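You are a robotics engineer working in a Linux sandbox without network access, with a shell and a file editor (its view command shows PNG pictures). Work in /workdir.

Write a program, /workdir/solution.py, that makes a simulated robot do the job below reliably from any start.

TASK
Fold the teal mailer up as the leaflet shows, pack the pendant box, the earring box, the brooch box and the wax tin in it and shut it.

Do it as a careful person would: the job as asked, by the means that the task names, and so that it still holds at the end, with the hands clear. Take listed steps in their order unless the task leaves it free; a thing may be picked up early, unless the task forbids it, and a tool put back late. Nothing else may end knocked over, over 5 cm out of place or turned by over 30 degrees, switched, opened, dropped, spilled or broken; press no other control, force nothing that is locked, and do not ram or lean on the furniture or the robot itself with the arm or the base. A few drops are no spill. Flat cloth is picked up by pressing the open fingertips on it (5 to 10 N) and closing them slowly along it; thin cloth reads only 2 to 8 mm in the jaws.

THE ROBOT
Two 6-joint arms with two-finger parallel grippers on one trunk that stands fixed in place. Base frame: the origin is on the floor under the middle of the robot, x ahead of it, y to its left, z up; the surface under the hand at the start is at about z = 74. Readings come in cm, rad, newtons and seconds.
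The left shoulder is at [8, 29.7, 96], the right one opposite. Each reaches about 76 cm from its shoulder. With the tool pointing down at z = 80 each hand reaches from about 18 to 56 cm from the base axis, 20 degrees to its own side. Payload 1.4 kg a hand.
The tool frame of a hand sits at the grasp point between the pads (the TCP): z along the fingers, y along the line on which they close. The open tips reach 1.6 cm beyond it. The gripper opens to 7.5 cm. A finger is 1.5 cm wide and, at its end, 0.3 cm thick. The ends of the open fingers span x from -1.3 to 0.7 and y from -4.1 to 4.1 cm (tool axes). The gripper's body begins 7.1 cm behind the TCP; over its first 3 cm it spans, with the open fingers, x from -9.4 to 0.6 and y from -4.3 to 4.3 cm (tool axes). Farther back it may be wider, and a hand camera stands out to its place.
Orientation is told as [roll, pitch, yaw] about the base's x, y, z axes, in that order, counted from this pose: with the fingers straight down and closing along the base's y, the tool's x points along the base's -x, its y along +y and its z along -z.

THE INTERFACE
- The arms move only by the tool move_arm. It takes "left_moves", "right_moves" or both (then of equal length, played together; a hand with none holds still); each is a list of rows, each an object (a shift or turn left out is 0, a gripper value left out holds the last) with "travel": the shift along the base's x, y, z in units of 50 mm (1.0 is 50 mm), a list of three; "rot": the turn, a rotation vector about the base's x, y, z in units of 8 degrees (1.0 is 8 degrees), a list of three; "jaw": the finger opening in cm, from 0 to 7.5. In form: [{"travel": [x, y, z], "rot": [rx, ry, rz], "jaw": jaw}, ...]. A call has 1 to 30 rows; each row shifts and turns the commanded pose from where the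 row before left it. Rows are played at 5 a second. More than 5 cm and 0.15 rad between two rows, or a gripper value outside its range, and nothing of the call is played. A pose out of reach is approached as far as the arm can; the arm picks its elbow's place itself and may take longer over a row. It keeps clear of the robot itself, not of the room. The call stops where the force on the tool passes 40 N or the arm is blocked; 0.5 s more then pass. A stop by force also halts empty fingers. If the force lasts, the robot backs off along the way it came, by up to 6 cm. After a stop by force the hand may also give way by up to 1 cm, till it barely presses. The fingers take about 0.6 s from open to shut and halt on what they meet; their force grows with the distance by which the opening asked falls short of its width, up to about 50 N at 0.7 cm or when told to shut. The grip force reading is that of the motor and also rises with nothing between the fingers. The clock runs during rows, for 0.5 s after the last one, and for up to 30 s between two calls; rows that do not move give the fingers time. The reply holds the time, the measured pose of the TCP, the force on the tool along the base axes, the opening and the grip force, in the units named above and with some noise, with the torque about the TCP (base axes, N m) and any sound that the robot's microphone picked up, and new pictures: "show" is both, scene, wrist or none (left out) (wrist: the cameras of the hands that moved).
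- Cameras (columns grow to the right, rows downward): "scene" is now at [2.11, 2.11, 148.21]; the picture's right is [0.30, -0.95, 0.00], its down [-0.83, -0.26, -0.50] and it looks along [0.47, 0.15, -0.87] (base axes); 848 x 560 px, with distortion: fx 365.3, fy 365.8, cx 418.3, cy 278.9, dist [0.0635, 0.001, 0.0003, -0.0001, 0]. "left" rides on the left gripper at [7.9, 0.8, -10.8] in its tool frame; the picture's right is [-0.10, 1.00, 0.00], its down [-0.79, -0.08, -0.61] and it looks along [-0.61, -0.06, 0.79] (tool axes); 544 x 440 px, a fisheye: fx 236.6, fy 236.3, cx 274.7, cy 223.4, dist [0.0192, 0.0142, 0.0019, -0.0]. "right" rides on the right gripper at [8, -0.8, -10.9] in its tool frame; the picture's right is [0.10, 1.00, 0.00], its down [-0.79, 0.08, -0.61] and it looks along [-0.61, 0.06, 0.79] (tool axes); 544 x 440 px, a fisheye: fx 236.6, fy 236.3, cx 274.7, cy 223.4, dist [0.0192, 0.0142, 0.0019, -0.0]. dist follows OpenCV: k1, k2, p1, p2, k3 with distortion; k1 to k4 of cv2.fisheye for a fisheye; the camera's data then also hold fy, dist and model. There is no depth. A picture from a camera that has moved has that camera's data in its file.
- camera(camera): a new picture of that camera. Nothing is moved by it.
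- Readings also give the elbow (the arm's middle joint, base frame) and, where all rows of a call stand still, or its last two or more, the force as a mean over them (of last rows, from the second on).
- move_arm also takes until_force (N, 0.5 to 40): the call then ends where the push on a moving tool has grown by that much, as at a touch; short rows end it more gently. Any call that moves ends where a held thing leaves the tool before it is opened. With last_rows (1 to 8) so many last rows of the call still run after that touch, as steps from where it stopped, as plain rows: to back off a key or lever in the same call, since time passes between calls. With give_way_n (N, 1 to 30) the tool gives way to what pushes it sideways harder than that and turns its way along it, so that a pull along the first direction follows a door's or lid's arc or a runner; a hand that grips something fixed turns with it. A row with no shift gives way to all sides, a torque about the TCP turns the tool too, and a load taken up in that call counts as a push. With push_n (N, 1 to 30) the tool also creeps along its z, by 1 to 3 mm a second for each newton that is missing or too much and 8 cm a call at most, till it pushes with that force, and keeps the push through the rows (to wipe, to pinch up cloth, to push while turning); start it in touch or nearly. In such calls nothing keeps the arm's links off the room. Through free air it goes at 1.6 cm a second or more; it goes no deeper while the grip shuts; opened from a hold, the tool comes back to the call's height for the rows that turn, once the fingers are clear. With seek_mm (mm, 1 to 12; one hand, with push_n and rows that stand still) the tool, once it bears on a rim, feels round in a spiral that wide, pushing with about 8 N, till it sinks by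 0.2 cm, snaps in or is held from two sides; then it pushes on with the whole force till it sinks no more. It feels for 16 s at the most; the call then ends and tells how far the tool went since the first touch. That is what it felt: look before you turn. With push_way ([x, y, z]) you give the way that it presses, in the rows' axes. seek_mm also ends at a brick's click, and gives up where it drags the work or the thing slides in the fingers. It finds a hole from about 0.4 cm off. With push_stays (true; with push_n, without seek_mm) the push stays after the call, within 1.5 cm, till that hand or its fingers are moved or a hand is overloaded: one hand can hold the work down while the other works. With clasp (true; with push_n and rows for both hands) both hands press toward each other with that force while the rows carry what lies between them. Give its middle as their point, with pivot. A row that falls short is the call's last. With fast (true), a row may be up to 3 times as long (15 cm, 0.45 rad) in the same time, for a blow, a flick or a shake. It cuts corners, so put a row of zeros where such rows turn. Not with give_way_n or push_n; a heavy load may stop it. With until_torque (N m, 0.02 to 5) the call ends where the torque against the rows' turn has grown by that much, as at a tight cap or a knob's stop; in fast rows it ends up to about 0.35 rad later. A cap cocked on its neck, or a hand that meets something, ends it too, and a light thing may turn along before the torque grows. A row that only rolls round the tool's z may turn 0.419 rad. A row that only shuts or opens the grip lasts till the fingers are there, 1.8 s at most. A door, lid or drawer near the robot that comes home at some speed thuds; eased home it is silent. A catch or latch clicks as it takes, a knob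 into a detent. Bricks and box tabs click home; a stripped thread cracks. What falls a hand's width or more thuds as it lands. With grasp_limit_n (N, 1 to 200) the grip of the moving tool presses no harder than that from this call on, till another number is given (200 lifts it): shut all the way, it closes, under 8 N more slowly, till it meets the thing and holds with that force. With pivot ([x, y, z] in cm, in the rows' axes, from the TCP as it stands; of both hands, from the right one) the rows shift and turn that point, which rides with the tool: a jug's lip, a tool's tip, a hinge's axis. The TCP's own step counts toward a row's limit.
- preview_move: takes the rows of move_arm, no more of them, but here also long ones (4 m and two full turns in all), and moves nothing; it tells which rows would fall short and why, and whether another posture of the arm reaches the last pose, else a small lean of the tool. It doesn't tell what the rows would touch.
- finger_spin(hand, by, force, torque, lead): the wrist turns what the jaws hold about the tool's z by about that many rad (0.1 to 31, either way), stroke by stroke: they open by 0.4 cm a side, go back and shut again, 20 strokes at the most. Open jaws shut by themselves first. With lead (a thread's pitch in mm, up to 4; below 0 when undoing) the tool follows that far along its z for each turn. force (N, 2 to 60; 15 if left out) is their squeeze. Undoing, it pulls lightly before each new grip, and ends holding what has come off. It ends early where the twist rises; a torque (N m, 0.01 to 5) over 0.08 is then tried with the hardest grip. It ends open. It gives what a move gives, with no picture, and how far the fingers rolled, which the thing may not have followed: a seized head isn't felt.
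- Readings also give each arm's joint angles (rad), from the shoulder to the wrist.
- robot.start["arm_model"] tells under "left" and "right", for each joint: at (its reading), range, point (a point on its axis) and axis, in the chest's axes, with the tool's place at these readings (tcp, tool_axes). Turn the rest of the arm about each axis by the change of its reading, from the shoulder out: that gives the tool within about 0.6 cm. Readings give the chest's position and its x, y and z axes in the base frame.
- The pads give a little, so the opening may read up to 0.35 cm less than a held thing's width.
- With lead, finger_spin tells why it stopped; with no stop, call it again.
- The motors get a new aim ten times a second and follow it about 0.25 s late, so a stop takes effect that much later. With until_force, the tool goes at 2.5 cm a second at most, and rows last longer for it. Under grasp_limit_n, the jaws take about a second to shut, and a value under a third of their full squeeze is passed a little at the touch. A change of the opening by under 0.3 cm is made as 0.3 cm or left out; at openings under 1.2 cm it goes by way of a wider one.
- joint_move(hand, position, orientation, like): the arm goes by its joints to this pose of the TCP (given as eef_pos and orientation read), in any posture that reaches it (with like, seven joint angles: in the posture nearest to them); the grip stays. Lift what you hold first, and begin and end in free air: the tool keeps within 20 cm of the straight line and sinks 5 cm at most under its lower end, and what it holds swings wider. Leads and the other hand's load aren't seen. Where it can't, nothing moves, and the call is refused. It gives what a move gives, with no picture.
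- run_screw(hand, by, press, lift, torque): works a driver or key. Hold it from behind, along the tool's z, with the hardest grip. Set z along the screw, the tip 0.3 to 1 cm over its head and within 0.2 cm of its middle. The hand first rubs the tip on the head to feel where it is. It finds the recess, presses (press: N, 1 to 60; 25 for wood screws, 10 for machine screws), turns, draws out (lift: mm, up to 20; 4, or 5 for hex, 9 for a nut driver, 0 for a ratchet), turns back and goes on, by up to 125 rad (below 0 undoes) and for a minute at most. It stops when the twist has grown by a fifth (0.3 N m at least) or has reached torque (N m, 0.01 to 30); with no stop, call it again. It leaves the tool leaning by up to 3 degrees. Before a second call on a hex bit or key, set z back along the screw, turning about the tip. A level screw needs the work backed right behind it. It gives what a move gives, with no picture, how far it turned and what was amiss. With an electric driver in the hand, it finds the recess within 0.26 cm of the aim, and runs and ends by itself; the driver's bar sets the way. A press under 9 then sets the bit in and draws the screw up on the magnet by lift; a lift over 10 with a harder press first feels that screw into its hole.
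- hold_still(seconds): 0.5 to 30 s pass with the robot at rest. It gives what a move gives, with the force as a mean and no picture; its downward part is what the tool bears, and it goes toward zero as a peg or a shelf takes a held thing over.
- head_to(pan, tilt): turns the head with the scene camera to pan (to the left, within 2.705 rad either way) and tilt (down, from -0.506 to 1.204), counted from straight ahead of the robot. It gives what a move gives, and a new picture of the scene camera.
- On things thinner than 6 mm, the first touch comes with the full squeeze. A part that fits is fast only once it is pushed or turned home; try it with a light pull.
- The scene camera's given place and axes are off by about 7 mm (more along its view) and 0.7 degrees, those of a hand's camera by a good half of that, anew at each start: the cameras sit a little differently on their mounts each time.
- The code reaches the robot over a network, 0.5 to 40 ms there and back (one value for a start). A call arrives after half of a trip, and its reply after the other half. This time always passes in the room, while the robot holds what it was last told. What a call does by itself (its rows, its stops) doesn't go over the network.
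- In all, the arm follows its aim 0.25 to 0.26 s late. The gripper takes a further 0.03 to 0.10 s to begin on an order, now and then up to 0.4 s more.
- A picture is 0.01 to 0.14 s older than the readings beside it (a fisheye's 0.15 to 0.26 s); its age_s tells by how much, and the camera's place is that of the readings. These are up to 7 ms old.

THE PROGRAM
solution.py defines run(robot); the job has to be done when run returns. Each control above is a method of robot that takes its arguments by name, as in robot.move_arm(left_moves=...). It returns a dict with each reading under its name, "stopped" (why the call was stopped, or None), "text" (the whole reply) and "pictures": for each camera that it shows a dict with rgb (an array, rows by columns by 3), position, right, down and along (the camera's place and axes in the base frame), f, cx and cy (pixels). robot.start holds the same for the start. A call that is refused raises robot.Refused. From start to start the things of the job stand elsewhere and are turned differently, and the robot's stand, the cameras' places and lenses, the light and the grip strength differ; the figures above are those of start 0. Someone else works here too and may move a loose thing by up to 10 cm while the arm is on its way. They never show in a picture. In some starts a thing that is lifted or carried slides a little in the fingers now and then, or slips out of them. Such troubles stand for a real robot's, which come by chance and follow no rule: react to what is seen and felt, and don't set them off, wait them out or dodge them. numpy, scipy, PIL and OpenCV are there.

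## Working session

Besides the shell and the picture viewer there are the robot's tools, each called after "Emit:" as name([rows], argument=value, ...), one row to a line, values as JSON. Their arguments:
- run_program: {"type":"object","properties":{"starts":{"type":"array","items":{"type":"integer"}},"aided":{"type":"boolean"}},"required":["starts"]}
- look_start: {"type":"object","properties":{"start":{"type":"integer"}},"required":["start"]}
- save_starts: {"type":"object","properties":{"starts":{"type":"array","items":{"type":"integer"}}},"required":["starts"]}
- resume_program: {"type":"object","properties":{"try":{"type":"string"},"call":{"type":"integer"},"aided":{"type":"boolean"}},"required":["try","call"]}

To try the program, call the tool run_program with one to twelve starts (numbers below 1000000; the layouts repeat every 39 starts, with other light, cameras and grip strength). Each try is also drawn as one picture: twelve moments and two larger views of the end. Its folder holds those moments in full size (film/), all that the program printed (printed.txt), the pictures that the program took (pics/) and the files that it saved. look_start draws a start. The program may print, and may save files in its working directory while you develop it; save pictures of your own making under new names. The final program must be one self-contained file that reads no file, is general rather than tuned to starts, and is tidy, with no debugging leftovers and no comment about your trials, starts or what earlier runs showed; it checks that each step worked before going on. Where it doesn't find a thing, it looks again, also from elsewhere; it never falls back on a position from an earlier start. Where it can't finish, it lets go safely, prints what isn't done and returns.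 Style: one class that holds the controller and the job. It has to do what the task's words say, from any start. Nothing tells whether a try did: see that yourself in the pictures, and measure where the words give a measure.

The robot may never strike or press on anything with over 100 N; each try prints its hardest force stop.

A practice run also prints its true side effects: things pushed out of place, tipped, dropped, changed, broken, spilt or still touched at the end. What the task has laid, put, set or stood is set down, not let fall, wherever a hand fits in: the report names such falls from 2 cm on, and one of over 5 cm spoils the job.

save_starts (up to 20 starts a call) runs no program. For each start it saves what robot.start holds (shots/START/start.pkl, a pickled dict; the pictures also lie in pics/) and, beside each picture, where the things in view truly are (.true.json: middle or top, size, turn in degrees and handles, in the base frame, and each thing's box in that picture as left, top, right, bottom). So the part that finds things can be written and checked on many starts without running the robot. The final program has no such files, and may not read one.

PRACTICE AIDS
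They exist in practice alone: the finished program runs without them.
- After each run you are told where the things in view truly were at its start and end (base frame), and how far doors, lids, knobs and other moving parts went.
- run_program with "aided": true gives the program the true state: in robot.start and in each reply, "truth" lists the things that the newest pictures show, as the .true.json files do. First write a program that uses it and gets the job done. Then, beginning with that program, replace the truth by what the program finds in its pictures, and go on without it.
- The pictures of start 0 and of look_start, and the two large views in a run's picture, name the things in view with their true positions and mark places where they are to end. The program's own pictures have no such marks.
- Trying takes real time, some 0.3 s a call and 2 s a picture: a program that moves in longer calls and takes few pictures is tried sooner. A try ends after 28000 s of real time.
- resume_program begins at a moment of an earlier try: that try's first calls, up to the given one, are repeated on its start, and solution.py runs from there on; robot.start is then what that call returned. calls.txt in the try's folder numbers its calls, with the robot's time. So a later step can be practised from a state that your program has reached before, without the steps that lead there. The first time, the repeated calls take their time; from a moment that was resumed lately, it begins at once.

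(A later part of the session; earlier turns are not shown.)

Emit:
resume_program(try="039_start33", call=60, aided=true)

```text
start 33: the program ran to its end; ended at 478 s after 170 calls; force stops 0; side effects: none; picture: runs/045_start33/film.png
truly, at the start (base frame, cm): teal mailer middle [42.1, 2.7, 74.1], turned -84.0 degrees; pendant box middle [45.8, 27.1, 74.9], turned -30.0 degrees; teal mailer inside top [42.5, 2.7, 74.3], turned -84.0 degrees; earring box middle [59.0, -16.9, 74.9], turned -66.0 degrees; brooch box middle [55.1, -24.2, 74.9], turned 57.0 degrees; wax tin middle [47.3, 19.7, 74.8], turned -55.0 degrees; teal mailer right front ear middle [35.5, -8.7, 74.1], turned to -0.0 degrees (shut 90.0, open 0.0); teal mailer right outer wall middle [43.2, -8.8, 74.1], turned to -0.0 degrees (shut 90.0, open 0.0); teal mailer front wall middle [34.4, 1.9, 74.1], turned to 0.0 degrees (shut 90.0, open 0.0); teal mailer right wall top middle [43.5, -11.7, 74.1], turned to -0.0 degrees (shut 90.0, open 0.0); teal mailer right inner wall middle [43.8, -14.6, 74.1], turned to -0.0 degrees (shut 90.0, open 0.0); teal mailer right back ear middle [50.8, -7.2, 74.1], turned to 0.0 degrees (shut 90.0, open 0.0); teal mailer left front ear middle [33.5, 12.6, 74.1], turned to -0.0 degrees (shut 90.0, open 0.0); teal mailer back wall middle [49.9, 3.4, 74.1], turned to -0.0 degrees (shut 90.0, open 0.0); teal mailer left outer wall middle [41.0, 14.1, 74.1], turned to -0.0 degrees (shut 90.0, open 0.0); teal mailer right lid wing middle [58.5, -5.4, 74.1], turned to 0.0 degrees (shut 90.0, open 0.0)
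truly, at the end (base frame, cm): teal mailer middle [42.1, 0.3, 74.1], turned -94.0 degrees; pendant box middle [45.8, 27.1, 74.9], turned -30.0 degrees; teal mailer inside top [42.5, 0.3, 74.3], turned -94.0 degrees; earring box middle [59.0, -16.9, 74.9], turned -66.0 degrees; brooch box middle [55.1, -24.2, 74.9], turned 57.0 degrees; wax tin middle [49.9, 19.2, 74.8], turned -62.0 degrees; teal mailer left wall top middle [43.0, 12.7, 78.5], turned to 28.4 degrees (shut 90.0, open 0.0); teal mailer left inner wall middle [42.9, 11.0, 80.7], turned to 56.1 degrees (shut 90.0, open 0.0); teal mailer right wall top middle [41.4, -10.1, 79.4], turned to 60.8 degrees (shut 90.0, open 0.0); teal mailer right inner wall middle [41.5, -8.2, 81.6], turned to 0.9 degrees (shut 90.0, open 0.0); teal mailer left front ear middle [38.5, 9.5, 77.4], turned to 79.2 degrees (shut 90.0, open 0.0); teal mailer right front ear middle [37.3, -7.8, 77.4], turned to 92.4 degrees (shut 90.0, open 0.0); teal mailer left outer wall middle [42.9, 10.9, 76.2], turned to 49.0 degrees (shut 90.0, open 0.0); teal mailer right outer wall middle [41.4, -9.4, 76.6], turned to 69.4 degrees (shut 90.0, open 0.0); teal mailer right lid wing middle [51.7, -10.0, 83.2], turned to 0.2 degrees (shut 90.0, open 0.0); teal mailer right back ear middle [45.9, -8.4, 77.4], turned to 92.4 degrees (shut 90.0, open 0.0)
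truly, parts that move: teal mailer right front ear turns from 90 (shut) to 0 (open) degrees: -0 at the start, -5.7 to 161.2 on the way, 92.4 at the end; teal mailer right outer wall turns from 90 (shut) to 0 (open) degrees: -0 at the start, -0.2 to 121 on the way, 69.4 at the end; teal mailer front wall turns from 90 (shut) to 0 (open) degrees: 0 at the start, 0 to 137.4 on the way, 63.8 at the end; teal mailer right wall top turns from 90 (shut) to 0 (open) degrees: -0 at the start, -0 to 116.7 on the way, 60.8 at the end; teal mailer right inner wall turns from 90 (shut) to 0 (open) degrees: -0 at the start, -14.2 to 27.7 on the way, 0.9 at the end; teal mailer right back ear turns from 90 (shut) to 0 (open) degrees: 0 at the start, -7.9 to 161 on the way, 92.4 at the end; teal mailer left front ear turns from 90 (shut) to 0 (open) degrees: -0 at the start, -5.7 to 136.6 on the way, 79.2 at the end; teal mailer back wall turns from 90 (shut) to 0 (open) degrees: -0 at the start, -0.1 to 80.1 on the way, 60.7 at the end
6.4 P [41.4  0.2 -1.4]
  [132] l [-2.5  2.7  2.4] g0.0/44 front=137.0 LfrontE=-3.7 RfrontE=-3.7 Rtop=1.1  42.0 0.2 -4.0
front [138] LfrontE=-1.1 RfrontE=-1.1 Ltop=0.8 Rtop=1.1 Linner=8.8 Rinner=8.5 Lwing=16.3 P [41.9  0.3 -3.9]
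== saved front call 139 t 276.2
  [144] l [2.5 6.  1.8] g0.0/45 front=79.6 LfrontE=-1.1 RfrontE=-1.1 LbackE=134.4 Ltop=0.8 
  [149] l [-2.8  6.   1.5] g0.0/44 front=76.7 LfrontE=136.5 LbackE=78.3 
  [160] r [2.8 6.  2. ] g0.0/45 LfrontE=79.3 RbackE=136.9 
  [165] r [-2.6  6.1  1.6] g0.0/45 RfrontE=133.8 RbackE=79.6 Rinner=8.5 
ears [171] LfrontE=79.3 RfrontE=77.7 Ltop=0.7 Rtop=1.0 Linner=8.8 Rinner=8.6 Lwing=16.2 P [42.   0.2 -4.2]
== saved ears call 172 t 377.6
  [179] l [-0.8  7.9  9.8] g0.0/44 LfrontE=88.6 RfrontE=77.7 Louter=87.3 Ltop=7.3 Linner=18.2 
  [181] l [-0.9 16.9  3.3] g0.0/44 LfrontE=79.3 Louter=46.6 Ltop=1.4 Linner=11.4 
  [183] l [-0.9  9.3  4.6] g0.0/45 back=73.5 LfrontE=89.0 LbackE=88.9 Louter=88.5 
  [185] l [-0.8  8.4  7.2] g0.0/45 front=75.1 LfrontE=103.2 LbackE=101.8 Louter=93.5 Ltop=5.3 
  [187] l [-0.6  6.9  6.5] g0.0/45 front=72.9 back=71.5 LfrontE=119.7 LbackE=116.9 Louter=97.5 Ltop=37.6 Linner=22.0 
  [190] l [-0.6  7.5  5.6] g2.9/0 LfrontE=113.8 LbackE=114.0 Ltop=53.8 Linner=25.3 
  [192] l [-0.4  7.2  4.7] g2.5/11 Linner=60.6 
  [194] l [-0.4  7.3  4.2] g2.5/11 Ltop=51.9 Linner=64.7 
  [196] l [-0.1  8.   4. ] g1.7/28 LfrontE=97.1 LbackE=97.1 Louter=92.5 Ltop=37.6 Linner=109.7 
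  [200] l [-17.4  32.7  19.5] g2.6/0 LfrontE=79.3 Louter=55.5 Ltop=28.6 Linner=56.2 
== saved left call 201 t 428.5
  [208] r [-0.6  8.   9.9] g0.0/44 RfrontE=87.7 LbackE=78.3 Louter=49.1 Rtop=7.5 Rinner=18.3 
  [210] r [-0.6 17.   3.3] g0.0/44 Router=45.4 Rtop=1.4 Rinner=11.2 
  [212] r [-0.6  9.3  4.9] g0.0/44 RbackE=88.1 Router=86.5 
  [214] r [-0.6  8.3  7. ] g0.0/44 RfrontE=100.1 RbackE=100.2 Router=93.4 Rtop=4.2 
  [216] r [-0.2  7.1  6.5] g0.0/44 front=68.8 RfrontE=131.7 RbackE=132.3 Router=101.8 Rtop=12.6 Rinner=18.7 
  [219] r [-0.2  8.1  5.6] g3.0/0 front=62.5 RfrontE=147.3 RbackE=147.0 Router=109.3 Rtop=8.9 Rinner=13.9 
  [221] r [-0.2  7.2  4.8] g2.6/0 RfrontE=153.0 RbackE=152.5 Router=113.0 Rtop=71.6 
  [223] r [-0.   6.5  4.2] g1.5/0 RfrontE=161.1 RbackE=160.9 Router=119.1 Rtop=101.7 Rinner=5.9 
  [225] r [0.  6.3 4. ] g0.8/34 RfrontE=158.9 RbackE=158.8 Router=121.0 Rtop=116.7 Rinner=-14.2 
  [229] r [-12.   35.   19.5] g2.6/0 RfrontE=92.4 RbackE=92.4 Router=69.4 Rtop=60.8 Rinner=0.9 
== saved right call 230 t 478.4
```

```bash
cd /workdir/runs/045_start33; head -22 printed.txt | cut -c1-150
```

```text
  [67] r [-6.7  3.8  1.6] g5.1/0 front=12.3  35.8 0.2 2.0
  [76] l [16.2  8.7  1.3] g5.6/8 Lwing=37.0  36.1 0.2 3.0
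  [84] l [ 5.   5.5 13.5] g7.5/0 back=75.1 lid=7.3 Lwing=19.2  36.4 0.1 1.0
  [89] l [-8.   5.9  5.7] g7.5/0 back=138.6 lid=14.4 RbackE=-4.7 Lwing=16.5  35.9 0.0 3.0
back [95] RfrontE=1.4 Lwing=16.4 P [35.9  0.   2.8]
  look: expected [37.8 -0.4 -8.3] is [38.  -0.1 -8.2]
  look: expected [40.   0.1  8.7] is [40.4  0.2  8.5]
  look: expected [41.8  0.2 -2.4] is [42.   0.1 -1.8]
shoved [107] RfrontE=1.3 Lwing=16.4 P [41.4  0.3 -1.6]
== saved back call 108 t 208.5
  [114] l [-2.4 16.3  1.7] g5.8/7 back=75.1 lid=0.7 Ltop=11.9 Linner=27.4  41.4 0.5 -2.0
  [123] r [-2.3 16.4  1.6] g5.8/6 RbackE=-1.0 Rtop=11.4 Rinner=27.7  41.4 0.0 -1.0
chains [126] RfrontE=1.2 Ltop=1.2 Rtop=1.3 Linner=8.7 Rinner=8.5 Lwing=16.4 P [41.4  0.2 -1.4]
  [132] l [-2.5  2.7  2.4] g0.0/44 front=137.0 LfrontE=-3.7 RfrontE=-3.7 Rtop=1.1  42.0 0.2 -4.0
front [138] LfrontE=-1.1 RfrontE=-1.1 Ltop=0.8 Rtop=1.1 Linner=8.8 Rinner=8.5 Lwing=16.3 P [41.9  0.3 -3.9]
== saved front call 139 t 276.2
  [144] l [2.5 6.  1.8] g0.0/45 front=79.6 LfrontE=-1.1 RfrontE=-1.1 LbackE=134.4 Ltop=0.8 
  [149] l [-2.8  6.   1.5] g0.0/44 front=76.7 LfrontE=136.5 LbackE=78.3 
  [160] r [2.8 6.  2. ] g0.0/45 LfrontE=79.3 RbackE=136.9 
  [165] r [-2.6  6.1  1.6] g0.0/45 RfrontE=133.8 RbackE=79.6 Rinner=8.5 
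ears [171] LfrontE=79.3 RfrontE=77.7 Ltop=0.7 Rtop=1.0 Linner=8.8 Rinner=8.6 Lwing=16.2 P [42.   0.2 -4.2]
== saved ears call 172 t 377.6
```

```bash
cd /workdir/dev; ls; wc -l p*.py devtail.py geo.py; cat p1_head.py
```

```text
cam.py
d.sh
devtail.py
dry.py
e1.py
e2.py
e3.py
e4.py
e5.py
e6.py
e7.py
e8.py
e9.py
geo.py
job.py
kin.py
lib0.py
mk.sh
p1_head.py
p2_arm.py
p3_cal.py
p5_move.py
p6_fold.py
sheet.py
vis0.py
vis1.py
  196 p1_head.py
  211 p2_arm.py
  175 p3_cal.py
   82 p5_move.py
  138 p6_fold.py
   90 devtail.py
   89 geo.py
  981 total
"""Folds the teal mailer up, packs the four things in it and shuts it.

Lengths are in cm and angles in degrees, joint angles in rad. The mailer's frame has its origin
on the table under the middle of the floor panel, u toward the lid and v to the left. Strokes
are written for the left hand and mirrored for the right one.
"""
from itertools import product

import cv2
import numpy as np
from scipy.optimize import least_squares
from scipy.spatial import cKDTree
from scipy.spatial.transform import Rotation

TABLE = 74.0
CARD = 0.3
SIDE = {'left': 1, 'right': -1}
OTHER = {'left': 'right', 'right': 'left'}
JOINTS = [0, 1, 3, 4, 5, 6]
DOWN = np.diag([-1.0, 1.0, -1.0])       # the tool's axes with the fingers straight down
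TIP = np.array([0.2, 0.0, 1.6])         # between the fingertips, in the tool's frame
FREE = np.zeros(6)                      # a push: force, and torque about the TCP
STIFFNESS = np.array([15000, 25000, 14000, 1400, 1400, 670])     # of the joints, in N cm per rad
PLATE = np.array([(16.5, y, z) for y in range(-40, 41, 2) for z in (81.5, 84, 87)])     # the robot's own front edge

# The mailer's left half: name -> (parent, hinge runs along, hinge's place, outline when flat).
CUT = {
    'floor': (None, None, 0, [(-5.15, 8.83), (5.15, 8.83)]),
    'front': ('floor', 'v', -5.15, [(-9.4, 0), (-9.55, 0.55), (-9.95, 0.95), (-10.5, 1.1), (-10.5, 8.5), (-5.15, 8.5)]),
    'back': ('floor', 'v', 5.15, [(5.15, 8.5), (10.47, 8.5)]),
    'lid': ('back', 'v', 10.47, [(10.47, 7.72), (20.43, 7.72)]),
    'tuck': ('lid', 'v', 20.43, [(20.43, 7.27), (23.2, 7.27), (24.1, 7.0), (24.8, 6.3), (25.1, 5.3)]),
    'front ear': ('front', 'u', 8.5, [(-10.37, 8.5), (-10.13, 10.85), (-8.7, 13.2), (-5.8, 13.2), (-5.5, 12.9), (-5.5, 8.5)]),
    'back ear': ('back', 'u', 8.5, [(5.5, 8.5), (5.5, 12.9), (5.8, 13.2), (8.7, 13.2), (10.13, 10.85), (10.37, 8.5)]),
    'outer': ('floor', 'u', 8.83, [(-5.28, 8.83), (-5.28, 14.14), (5.28, 14.14), (5.28, 8.83)]),
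    'top': ('outer', 'u', 14.14, [(-4.97, 14.14), (-4.93, 14.81), (4.93, 14.81), (4.97, 14.14)]),
    'inner': ('top', 'u', 14.81, [(-4.93, 14.81), (-4.63, 19.97), (4.63, 19.97), (4.93, 14.81)]),
    'wing': ('lid', 'u', 7.72, [(10.7, 7.72), (10.75, 8.4), (11.5, 9.4), (12.3, 10.3), (13.1, 11.05), (14.1, 11.7),
                                (15.2, 12.13), (18.3, 12.13), (19.85, 7.72)]),
}


class Trouble(Exception):
    """A step did not work and cannot be mended."""


def spin(vector):
    """The rotation matrix of a rotation vector in rad."""
    angle = np.linalg.norm(vector)
    if angle < 1e-12:
        return np.eye(3)
    x, y, z = np.asarray(vector) / angle
    k = np.array([[0, -z, y], [z, 0, -x], [-y, x, 0]])
    return np.eye(3) + np.sin(angle) * k + (1 - np.cos(angle)) * k @ k


def rx(a):
    return spin([np.radians(a), 0, 0])


def ry(a):
    return spin([0, np.radians(a), 0])


def rz(a):
    return spin([0, 0, np.radians(a)])


def cos(a):
    return np.cos(np.radians(a))


def sin(a):
    return np.sin(np.radians(a))


def turn_between(start, end):
    return Rotation.from_matrix(end @ start.T).as_rotvec()


def upright(matrix):
    """The rotation nearest to a matrix of rounded figures."""
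    u, _, vt = np.linalg.svd(matrix)
    return u @ vt


def lean(out=0, ahead=0, turn=0):
    """The left hand's axes: turned about its fingers, then with the wrist toward the robot, then outward."""
    return rx(-out) @ ry(-ahead) @ rz(turn) @ DOWN


def lowest(axes, y=0):
    """The lowest point of a fingertip in the tool's frame, for the left hand with these axes."""
    return TIP - np.array([0.5, 0.15, 0]) * np.clip(10 * axes[2], -1, 1) + [0, y, 0]


def make_panels():
    """All panels: name -> (parent, point on the hinge, axis that folds it up, anticlockwise outline)."""
    panels = {}
    for name, (parent, along, place, half) in CUT.items():
        half = np.array(half, float)
        if along == 'u':
            shapes = {f'{hand} {name}': (parent if parent in panels else f'{hand} {parent}', [0, s * place, CARD / 2],
                                         [s, 0, 0], half * [1, s]) for hand, s in SIDE.items()}
        else:
            whole = np.vstack([half, (half[half[:, 1] > 0] * [1, -1])[::-1]])
            shapes = {name: (parent, [place, 0, CARD / 2], [0, -np.sign(place), 0], whole)}
        for key, (parent, point, axis, outline) in shapes.items():
            if cv2.contourArea(outline.astype(np.float32), oriented=True) < 0:
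                outline = outline[::-1]
            panels[key] = (parent, np.array(point, float), np.array(axis, float), outline)
    return panels


PANELS = make_panels()


def make_edges():
    """Points along the card's cut edges and creases: panel, place when flat, outward normal, whether cut."""
    names, points, normals = [], [], []
    for name, (_, _, _, outline) in PANELS.items():
        for a, b in zip(outline, np.roll(outline, -1, 0)):
            length = np.linalg.norm(b - a)
            count = int(length / 0.5)
            for k in range(count):
                names.append(name)
                points.append(a + (b - a) * (k + 0.5) / count)
                normals.append([(b - a)[1] / length, -(b - a)[0] / length])
    cut = [all(cv2.pointPolygonTest(p[3].astype(np.float32), tuple(point + 0.5 * np.array(normal)), False) < 0
               for p in PANELS.values()) for point, normal in zip(points, normals)]
    flat = np.zeros((len(names), 1))
    return np.array(names), np.hstack([points, flat]), np.hstack([normals, flat]), np.array(cut)


EDGE_PANEL, EDGE_POINT, EDGE_NORMAL, EDGE_CUT = make_edges()


def fold(angles):
    """Every panel's rotation and shift from its flat place, for the given crease angles."""
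    poses = {None: (np.eye(3), np.zeros(3))}
    for name, (parent, point, axis, _) in PANELS.items():
        rot, shift = poses[parent]
        turn = spin(axis * np.radians(angles.get(name, 0)))
        poses[name] = (rot @ turn, shift + rot @ (point - turn @ point))
    return poses


def frame(place):
    """Rotation and origin of a frame on the table, given as x, y and turn."""
    return rz(place[2]), np.array([place[0], place[1], TABLE])


def project(picture, points, eye=None):
    """Pixels of points in the base frame, seen from eye (place and axes) or from the picture's own."""
    place, axes = eye or picture['eye']
    local = (np.asarray(points, float) - place) @ axes
    x, y, z = local[..., 0], local[..., 1], local[..., 2]
    k = picture['dist']
    if picture['model'] == 'fisheye':
        r = np.hypot(x, y)
        t = np.arctan2(r, z)
        scale = t * (1 + t**2 * (k[0] + t**2 * (k[1] + t**2 * (k[2] + t**2 * k[3])))) / np.maximum(r, 1e-9)
        a, b = x * scale, y * scale
    else:
        x, y = x / z, y / z
        r2 = x * x + y * y
        scale = 1 + r2 * (k[0] + r2 * (k[1] + r2 * k[4]))
        a = x * scale + 2 * k[2] * x * y + k[3] * (r2 + 2 * x * x)
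        b = y * scale + k[2] * (r2 + 2 * y * y) + 2 * k[3] * x * y
    return np.stack([picture['cx'] + picture['f'] * a, picture['cy'] + picture['fy'] * b], -1)


def sample(image, pixels):
    pixels = pixels.astype(np.float32)
    return cv2.remap(image, pixels[..., 0], pixels[..., 1], cv2.INTER_LINEAR)


def card_points(angles):
    """The points along all the card's edges in the mailer's frame, for the given crease angles."""
    points = EDGE_POINT + [0, 0, CARD / 2]
    for name, (rot, shift) in fold(angles).items():
        points[EDGE_PANEL == name] = points[EDGE_PANEL == name] @ rot.T + shift
    return points


def grazes(pose, points, margin):
    """Whether a hand in this pose comes that near to any of the points."""
    x, y, z = ((points - pose[0]) @ pose[1]).T
    depth = TIP[2] - z
    wide = np.where(depth > 7, 4.5, (pose[2] or 0) / 2 + 0.25 + 0.25 * depth)
    hand = ((depth > -margin) & (depth < 26) & (x < 0.7 + margin) & (np.abs(y) < wide + margin)
            & (-x < np.minimum(0.3 + 1.2 * depth, 9.5) + margin))
    camera = np.linalg.norm([x - 8, y, z + 11], axis=0) < 2.5 + margin
    return (hand | camera | (np.linalg.norm([x + 4.4, y, z + 20], axis=0) < 8.5 + margin)).any()
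```

```bash
cd /workdir/dev; cat p2_arm.py
```

```text
class Job:
    def __init__(self, robot):
        self.robot = robot
        self.reading = robot.start
        self.arm = {hand: self.arm_model(hand) for hand in SIDE}
        self.flaws = {hand: np.zeros(15) for hand in SIDE}      # joint zeros, shoulder shift, camera mount
        self.scene_flaws = np.zeros(6)
        self.aim, self.joints, self.push = {}, {}, {}
        for hand in SIDE:
            self.take_aim(hand)
        self.place = None                                       # the mailer's x, y and turn
        self.angles = dict.fromkeys(list(PANELS)[1:], 0.0)
        self.things = {}                                        # name -> x, y and turn
        self.leaflet = np.zeros((0, 3))                         # points along its foot

    # ---- the arms ----

    def arm_model(self, hand):
        start = self.robot.start
        model = start['arm_model'][hand]
        chest, axes = np.array(start['chest position']), np.array(start['chest axes']).T
        axis = np.array(model['axis'])[JOINTS] @ axes.T
        return {'at': np.array(model['at'])[JOINTS], 'range': np.array(model['range'])[JOINTS],
                'point': np.array(model['point'])[JOINTS] @ axes.T + chest,
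                'axis': axis / np.linalg.norm(axis, axis=1)[:, None],
                'tcp': axes @ model['tcp'] + chest, 'tool': upright(axes @ np.array(model['tool_axes']).T)}

    def forward(self, hand, q):
        """The TCP, the tool's axes and each joint's point and axis at these joint angles."""
        arm = self.arm[hand]
        rot, shift, points, axes = np.eye(3), np.zeros(3), [], []
        for point, axis, angle in zip(arm['point'], arm['axis'], q - arm['at']):
            points.append(rot @ point + shift)
            axes.append(rot @ axis)
            turn = spin(axis * angle)
            rot, shift = rot @ turn, shift + rot @ (point - turn @ point)
        return rot @ arm['tcp'] + shift, rot @ arm['tool'], np.array(points), np.array(axes)

    def inverse(self, hand, tcp, rot, seed=None):
        """The joint readings that truly give this pose, and how far they stay from the joints' ends."""
        arm, flaws = self.arm[hand], self.flaws[hand]
        zeros, tcp = np.radians(flaws[:6]), tcp - flaws[6:9]
        if seed is None:
            away = tcp - arm['point'][0]
            q = np.array([np.arctan2(away[1], away[0]) * arm['axis'][0][2], 0.9, 1.5, 0.6, 1.57, 0])
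            x = self.forward(hand, q)[1].T @ rot[:, 0]
            q[5] = np.arctan2(x[1], x[0]) * np.sign(arm['axis'][5] @ arm['tool'][:, 2])
        else:
            q = seed + zeros
        for _ in range(40):
            at, axes_at, points, axes = self.forward(hand, q)
            miss = np.r_[tcp - at, 20 * turn_between(axes_at, rot)]
            if np.linalg.norm(miss) < 0.005:
                break
            jacobian = np.vstack([np.cross(axes, at - points).T, 20 * axes.T])
            step = np.linalg.solve(jacobian.T @ jacobian + 0.3 * np.eye(6), jacobian.T @ miss)
            q = q + step * min(1, 0.5 / np.abs(step).max())
        q = q - zeros
        spare = min((q - arm['range'][:, 0]).min(), (arm['range'][:, 1] - q).min())
        return q, spare if np.linalg.norm(miss) < 0.05 else -1.0

    def read_joints(self, hand):
        return np.array(self.reading[f'{hand}_joint angles'])[JOINTS]

    def read_pose(self, hand):
        rot = Rotation.from_euler('xyz', self.reading[f'{hand}_orientation']).as_matrix() @ DOWN
        return np.array(self.reading[f'{hand}_eef_pos'], float), rot

    def true_pose(self, hand, q, flaws=None):
        flaws = self.flaws[hand] if flaws is None else flaws
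        tcp, rot, _, _ = self.forward(hand, q + np.radians(flaws[:6]))
        return tcp + flaws[6:9], rot

    def take_aim(self, hand):
        """After a stop, the arm is aimed at where it stands."""
        self.aim[hand], self.joints[hand], self.push[hand] = self.read_pose(hand), self.read_joints(hand), FREE

    def hand_pose(self, hand):
        """The TCP and the tool's axes as they truly are now."""
        q = self.read_joints(hand)
        tcp, rot = self.true_pose(hand, q)
        return tcp + self.read_pose(hand)[0] - self.forward(hand, q)[0], rot

    def play(self, paths, **options):
        """Plays lists of (joint angles, jaw, push), one for each hand that moves.

        The joints are springs, so a push is made by aiming them beyond their angles by its torque.
        """
        length = max(len(path) for path in paths.values())
        for first in range(0, length, 30):
            moves = {}
            for hand, path in paths.items():
                rows = moves[f'{hand}_moves'] = []
                for k in range(first, min(first + 30, length)):
                    q, jaw, push = path[min(k, len(path) - 1)]
                    tcp, rot, points, axes = self.forward(hand, q)
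                    torques = np.cross(axes, tcp - points) @ push[:3] + axes @ push[3:]
                    tcp, rot = self.forward(hand, q + torques / STIFFNESS)[:2]
                    rows.append({'travel': ((tcp - self.aim[hand][0]) / 5).tolist(),
                                 'rot': (np.degrees(turn_between(self.aim[hand][1], rot)) / 8).tolist()})
                    if jaw is not None:
                        rows[-1]['jaw'] = float(jaw)
                    self.aim[hand], self.joints[hand], self.push[hand] = (tcp, rot), q, push
            self.reading = self.robot.move_arm(**moves, **options)
            if self.reading['stopped'] or 'out of reach' in self.reading['text']:
                for hand in SIDE if self.reading['stopped'] else paths:
                    self.take_aim(hand)
                raise Trouble(f'a move was cut short ({self.reading["stopped"] or "out of reach"})')

    def line(self, hand, poses, step, start=None):
        """A path along straight lines through poses (TCP, axes, jaw, push), step cm a row."""
        q, _, push = start or (self.joints[hand], None, self.push[hand])
        tcp, rot = self.true_pose(hand, q)
        path = []
        for goal, axes, jaw, force in poses:
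            turn = turn_between(rot, axes)
            begin, end = tcp + rot @ TIP, goal + axes @ TIP
            count = int(max(1, np.ceil(np.linalg.norm(end - begin) / step - 0.01),
                            np.ceil(np.linalg.norm(turn) / 0.12 + np.linalg.norm((force - push)[:3]) / 4)))
            for k in np.arange(1, count + 1) / count:
                now = spin(turn * k) @ rot
                q, spare = self.inverse(hand, begin + (end - begin) * k - now @ TIP, now, q)
                if spare < 0:
                    raise Trouble(f'the {hand} hand cannot reach {np.round(end)}')
                path.append((q, jaw, push + (force - push) * k))
            tcp, rot, push = goal, axes, force
        return path

    def swing(self, hand, start, goal, height, jaw):
        """A path by the joints from one set of angles to another, with the fingertips kept that far over the table."""
        fine = [self.forward(hand, start + (goal - start) * k)[:2] for k in np.linspace(0, 1, 11)]
        count = 1 + int(10 * max(max(np.linalg.norm(b[0] - a[0]) / 3.5, np.linalg.norm(turn_between(a[1], b[1])) / 0.135)
                                 for a, b in zip(fine, fine[1:])))
        path = []
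        for k in np.arange(1, count + 1) / count:
            q = start + (goal - start) * k
            tcp, rot = self.true_pose(hand, q)
            sag = TABLE + height - (tcp + rot @ TIP)[2]
            if sag > 0.3:
                raised, spare = self.inverse(hand, tcp + [0, 0, sag], rot, q)
                q = raised if spare > 0 else q
            path.append((q, jaw, FREE))
        return path

    def to_base(self, hand, point, axes, jaw=None, force=(0, 0, 0), finger=TIP, place=None):
        """The pose that puts a point of the hand at a point of the mailer's frame, mirrored for the right hand."""
        mirror = np.diag([1.0, SIDE[hand], 1.0])
        rot, origin = frame(self.place if place is None else place)
        axes = rot @ mirror @ axes @ mirror
        arm, force = axes @ mirror @ finger, rot @ mirror @ force
        return origin + rot @ mirror @ point - arm, axes, jaw, np.r_[force, np.cross(arm, force)]

    def where(self, hand, finger=TIP):
        """Where a point of the hand is in the mailer's frame, mirrored for the right hand."""
        mirror = np.diag([1.0, SIDE[hand], 1.0])
        rot, origin = frame(self.place)
        tcp, axes = self.hand_pose(hand)
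        return mirror @ rot.T @ (tcp + axes @ mirror @ finger - origin)

    def follow(self, hand, poses, step=1.0, **options):
        self.play({hand: self.line(hand, poses, step)}, **options)

    def stroke(self, hand, stops, step=1.0, finger=TIP, **options):
        """Moves through stops (point, axes, and if need be jaw and force) of the mailer's frame."""
        self.follow(hand, [self.to_base(hand, *stop, finger=finger) for stop in stops], step, **options)

    def above(self, hand, tcp, rot, height):
        """The pose over this one with the fingertips that high, drawn toward the shoulder as far as its reach asks."""
        up = max(0, TABLE + height - (tcp + rot @ TIP)[2])
        home = (self.arm[hand]['point'][0] - tcp) * [1, 1, 0]
        for back in (0, 1, 2, 3.5, 5, 7, 10):
            over = tcp + [0, 0, up] + back * home / np.linalg.norm(home)
            q, spare = self.inverse(hand, over, rot)
            if spare > 0.02:
                return (over, rot, None, FREE), q
        raise Trouble(f'the {hand} hand cannot reach over {np.round(tcp)}')

    def travel(self, hand, pose, height=8.0):
        """Eases off, goes up to a free height, over to a pose and down to it."""
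        here = self.true_pose(hand, self.joints[hand])
        eased = [(*here, None, FREE)] if self.push[hand].any() else []
        path = self.line(hand, eased + [self.above(hand, *here, height)[0]], 2.5)
        path += self.swing(hand, path[-1][0], self.above(hand, *pose[:2], height)[1], height, pose[2])
        path += self.line(hand, [pose], 2.0, path[-1])
        self.play({hand: path})

    def reach(self, hand, point, axes, jaw=0, height=8.0, finger=TIP):
        self.travel(hand, self.to_base(hand, point, axes, jaw, finger=finger), height)

    def bear(self, hand, pressing, force):
        """Touches down gently and presses until the arm reads that force. Gives the push that does it."""
        push = force / 3
        self.follow(hand, [pressing(k * push) for k in (0, 0.3, 0.6, 0.6, 1)], 0.3)
        push += np.clip((force - self.reading[f'{hand}_force'][2]) / 1.3, -push, 0.6 * force)
        self.follow(hand, [pressing(push)])
        return push

    def hold_down(self, hand, u, v, axes, force, height=4.0):
        """Pins the card to the table with the shut fingertips."""
        finger = lowest(axes)
        self.reach(hand, [u, v, 1.2], axes, 0, height, finger)
        self.bear(hand, lambda push: self.to_base(hand, [u, v, CARD + 0.05], axes, 0, [0, 0, -push], finger), force)

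    def park(self, *hands):
        """Takes the hands out of the way, to their own sides."""
        for hand in hands or SIDE:
            self.travel(hand, (np.array([28, 34 * SIDE[hand], TABLE + 21]), DOWN, None, FREE), 12)

    def wait(self, seconds):
        self.reading = self.robot.hold_still(seconds=seconds)
```

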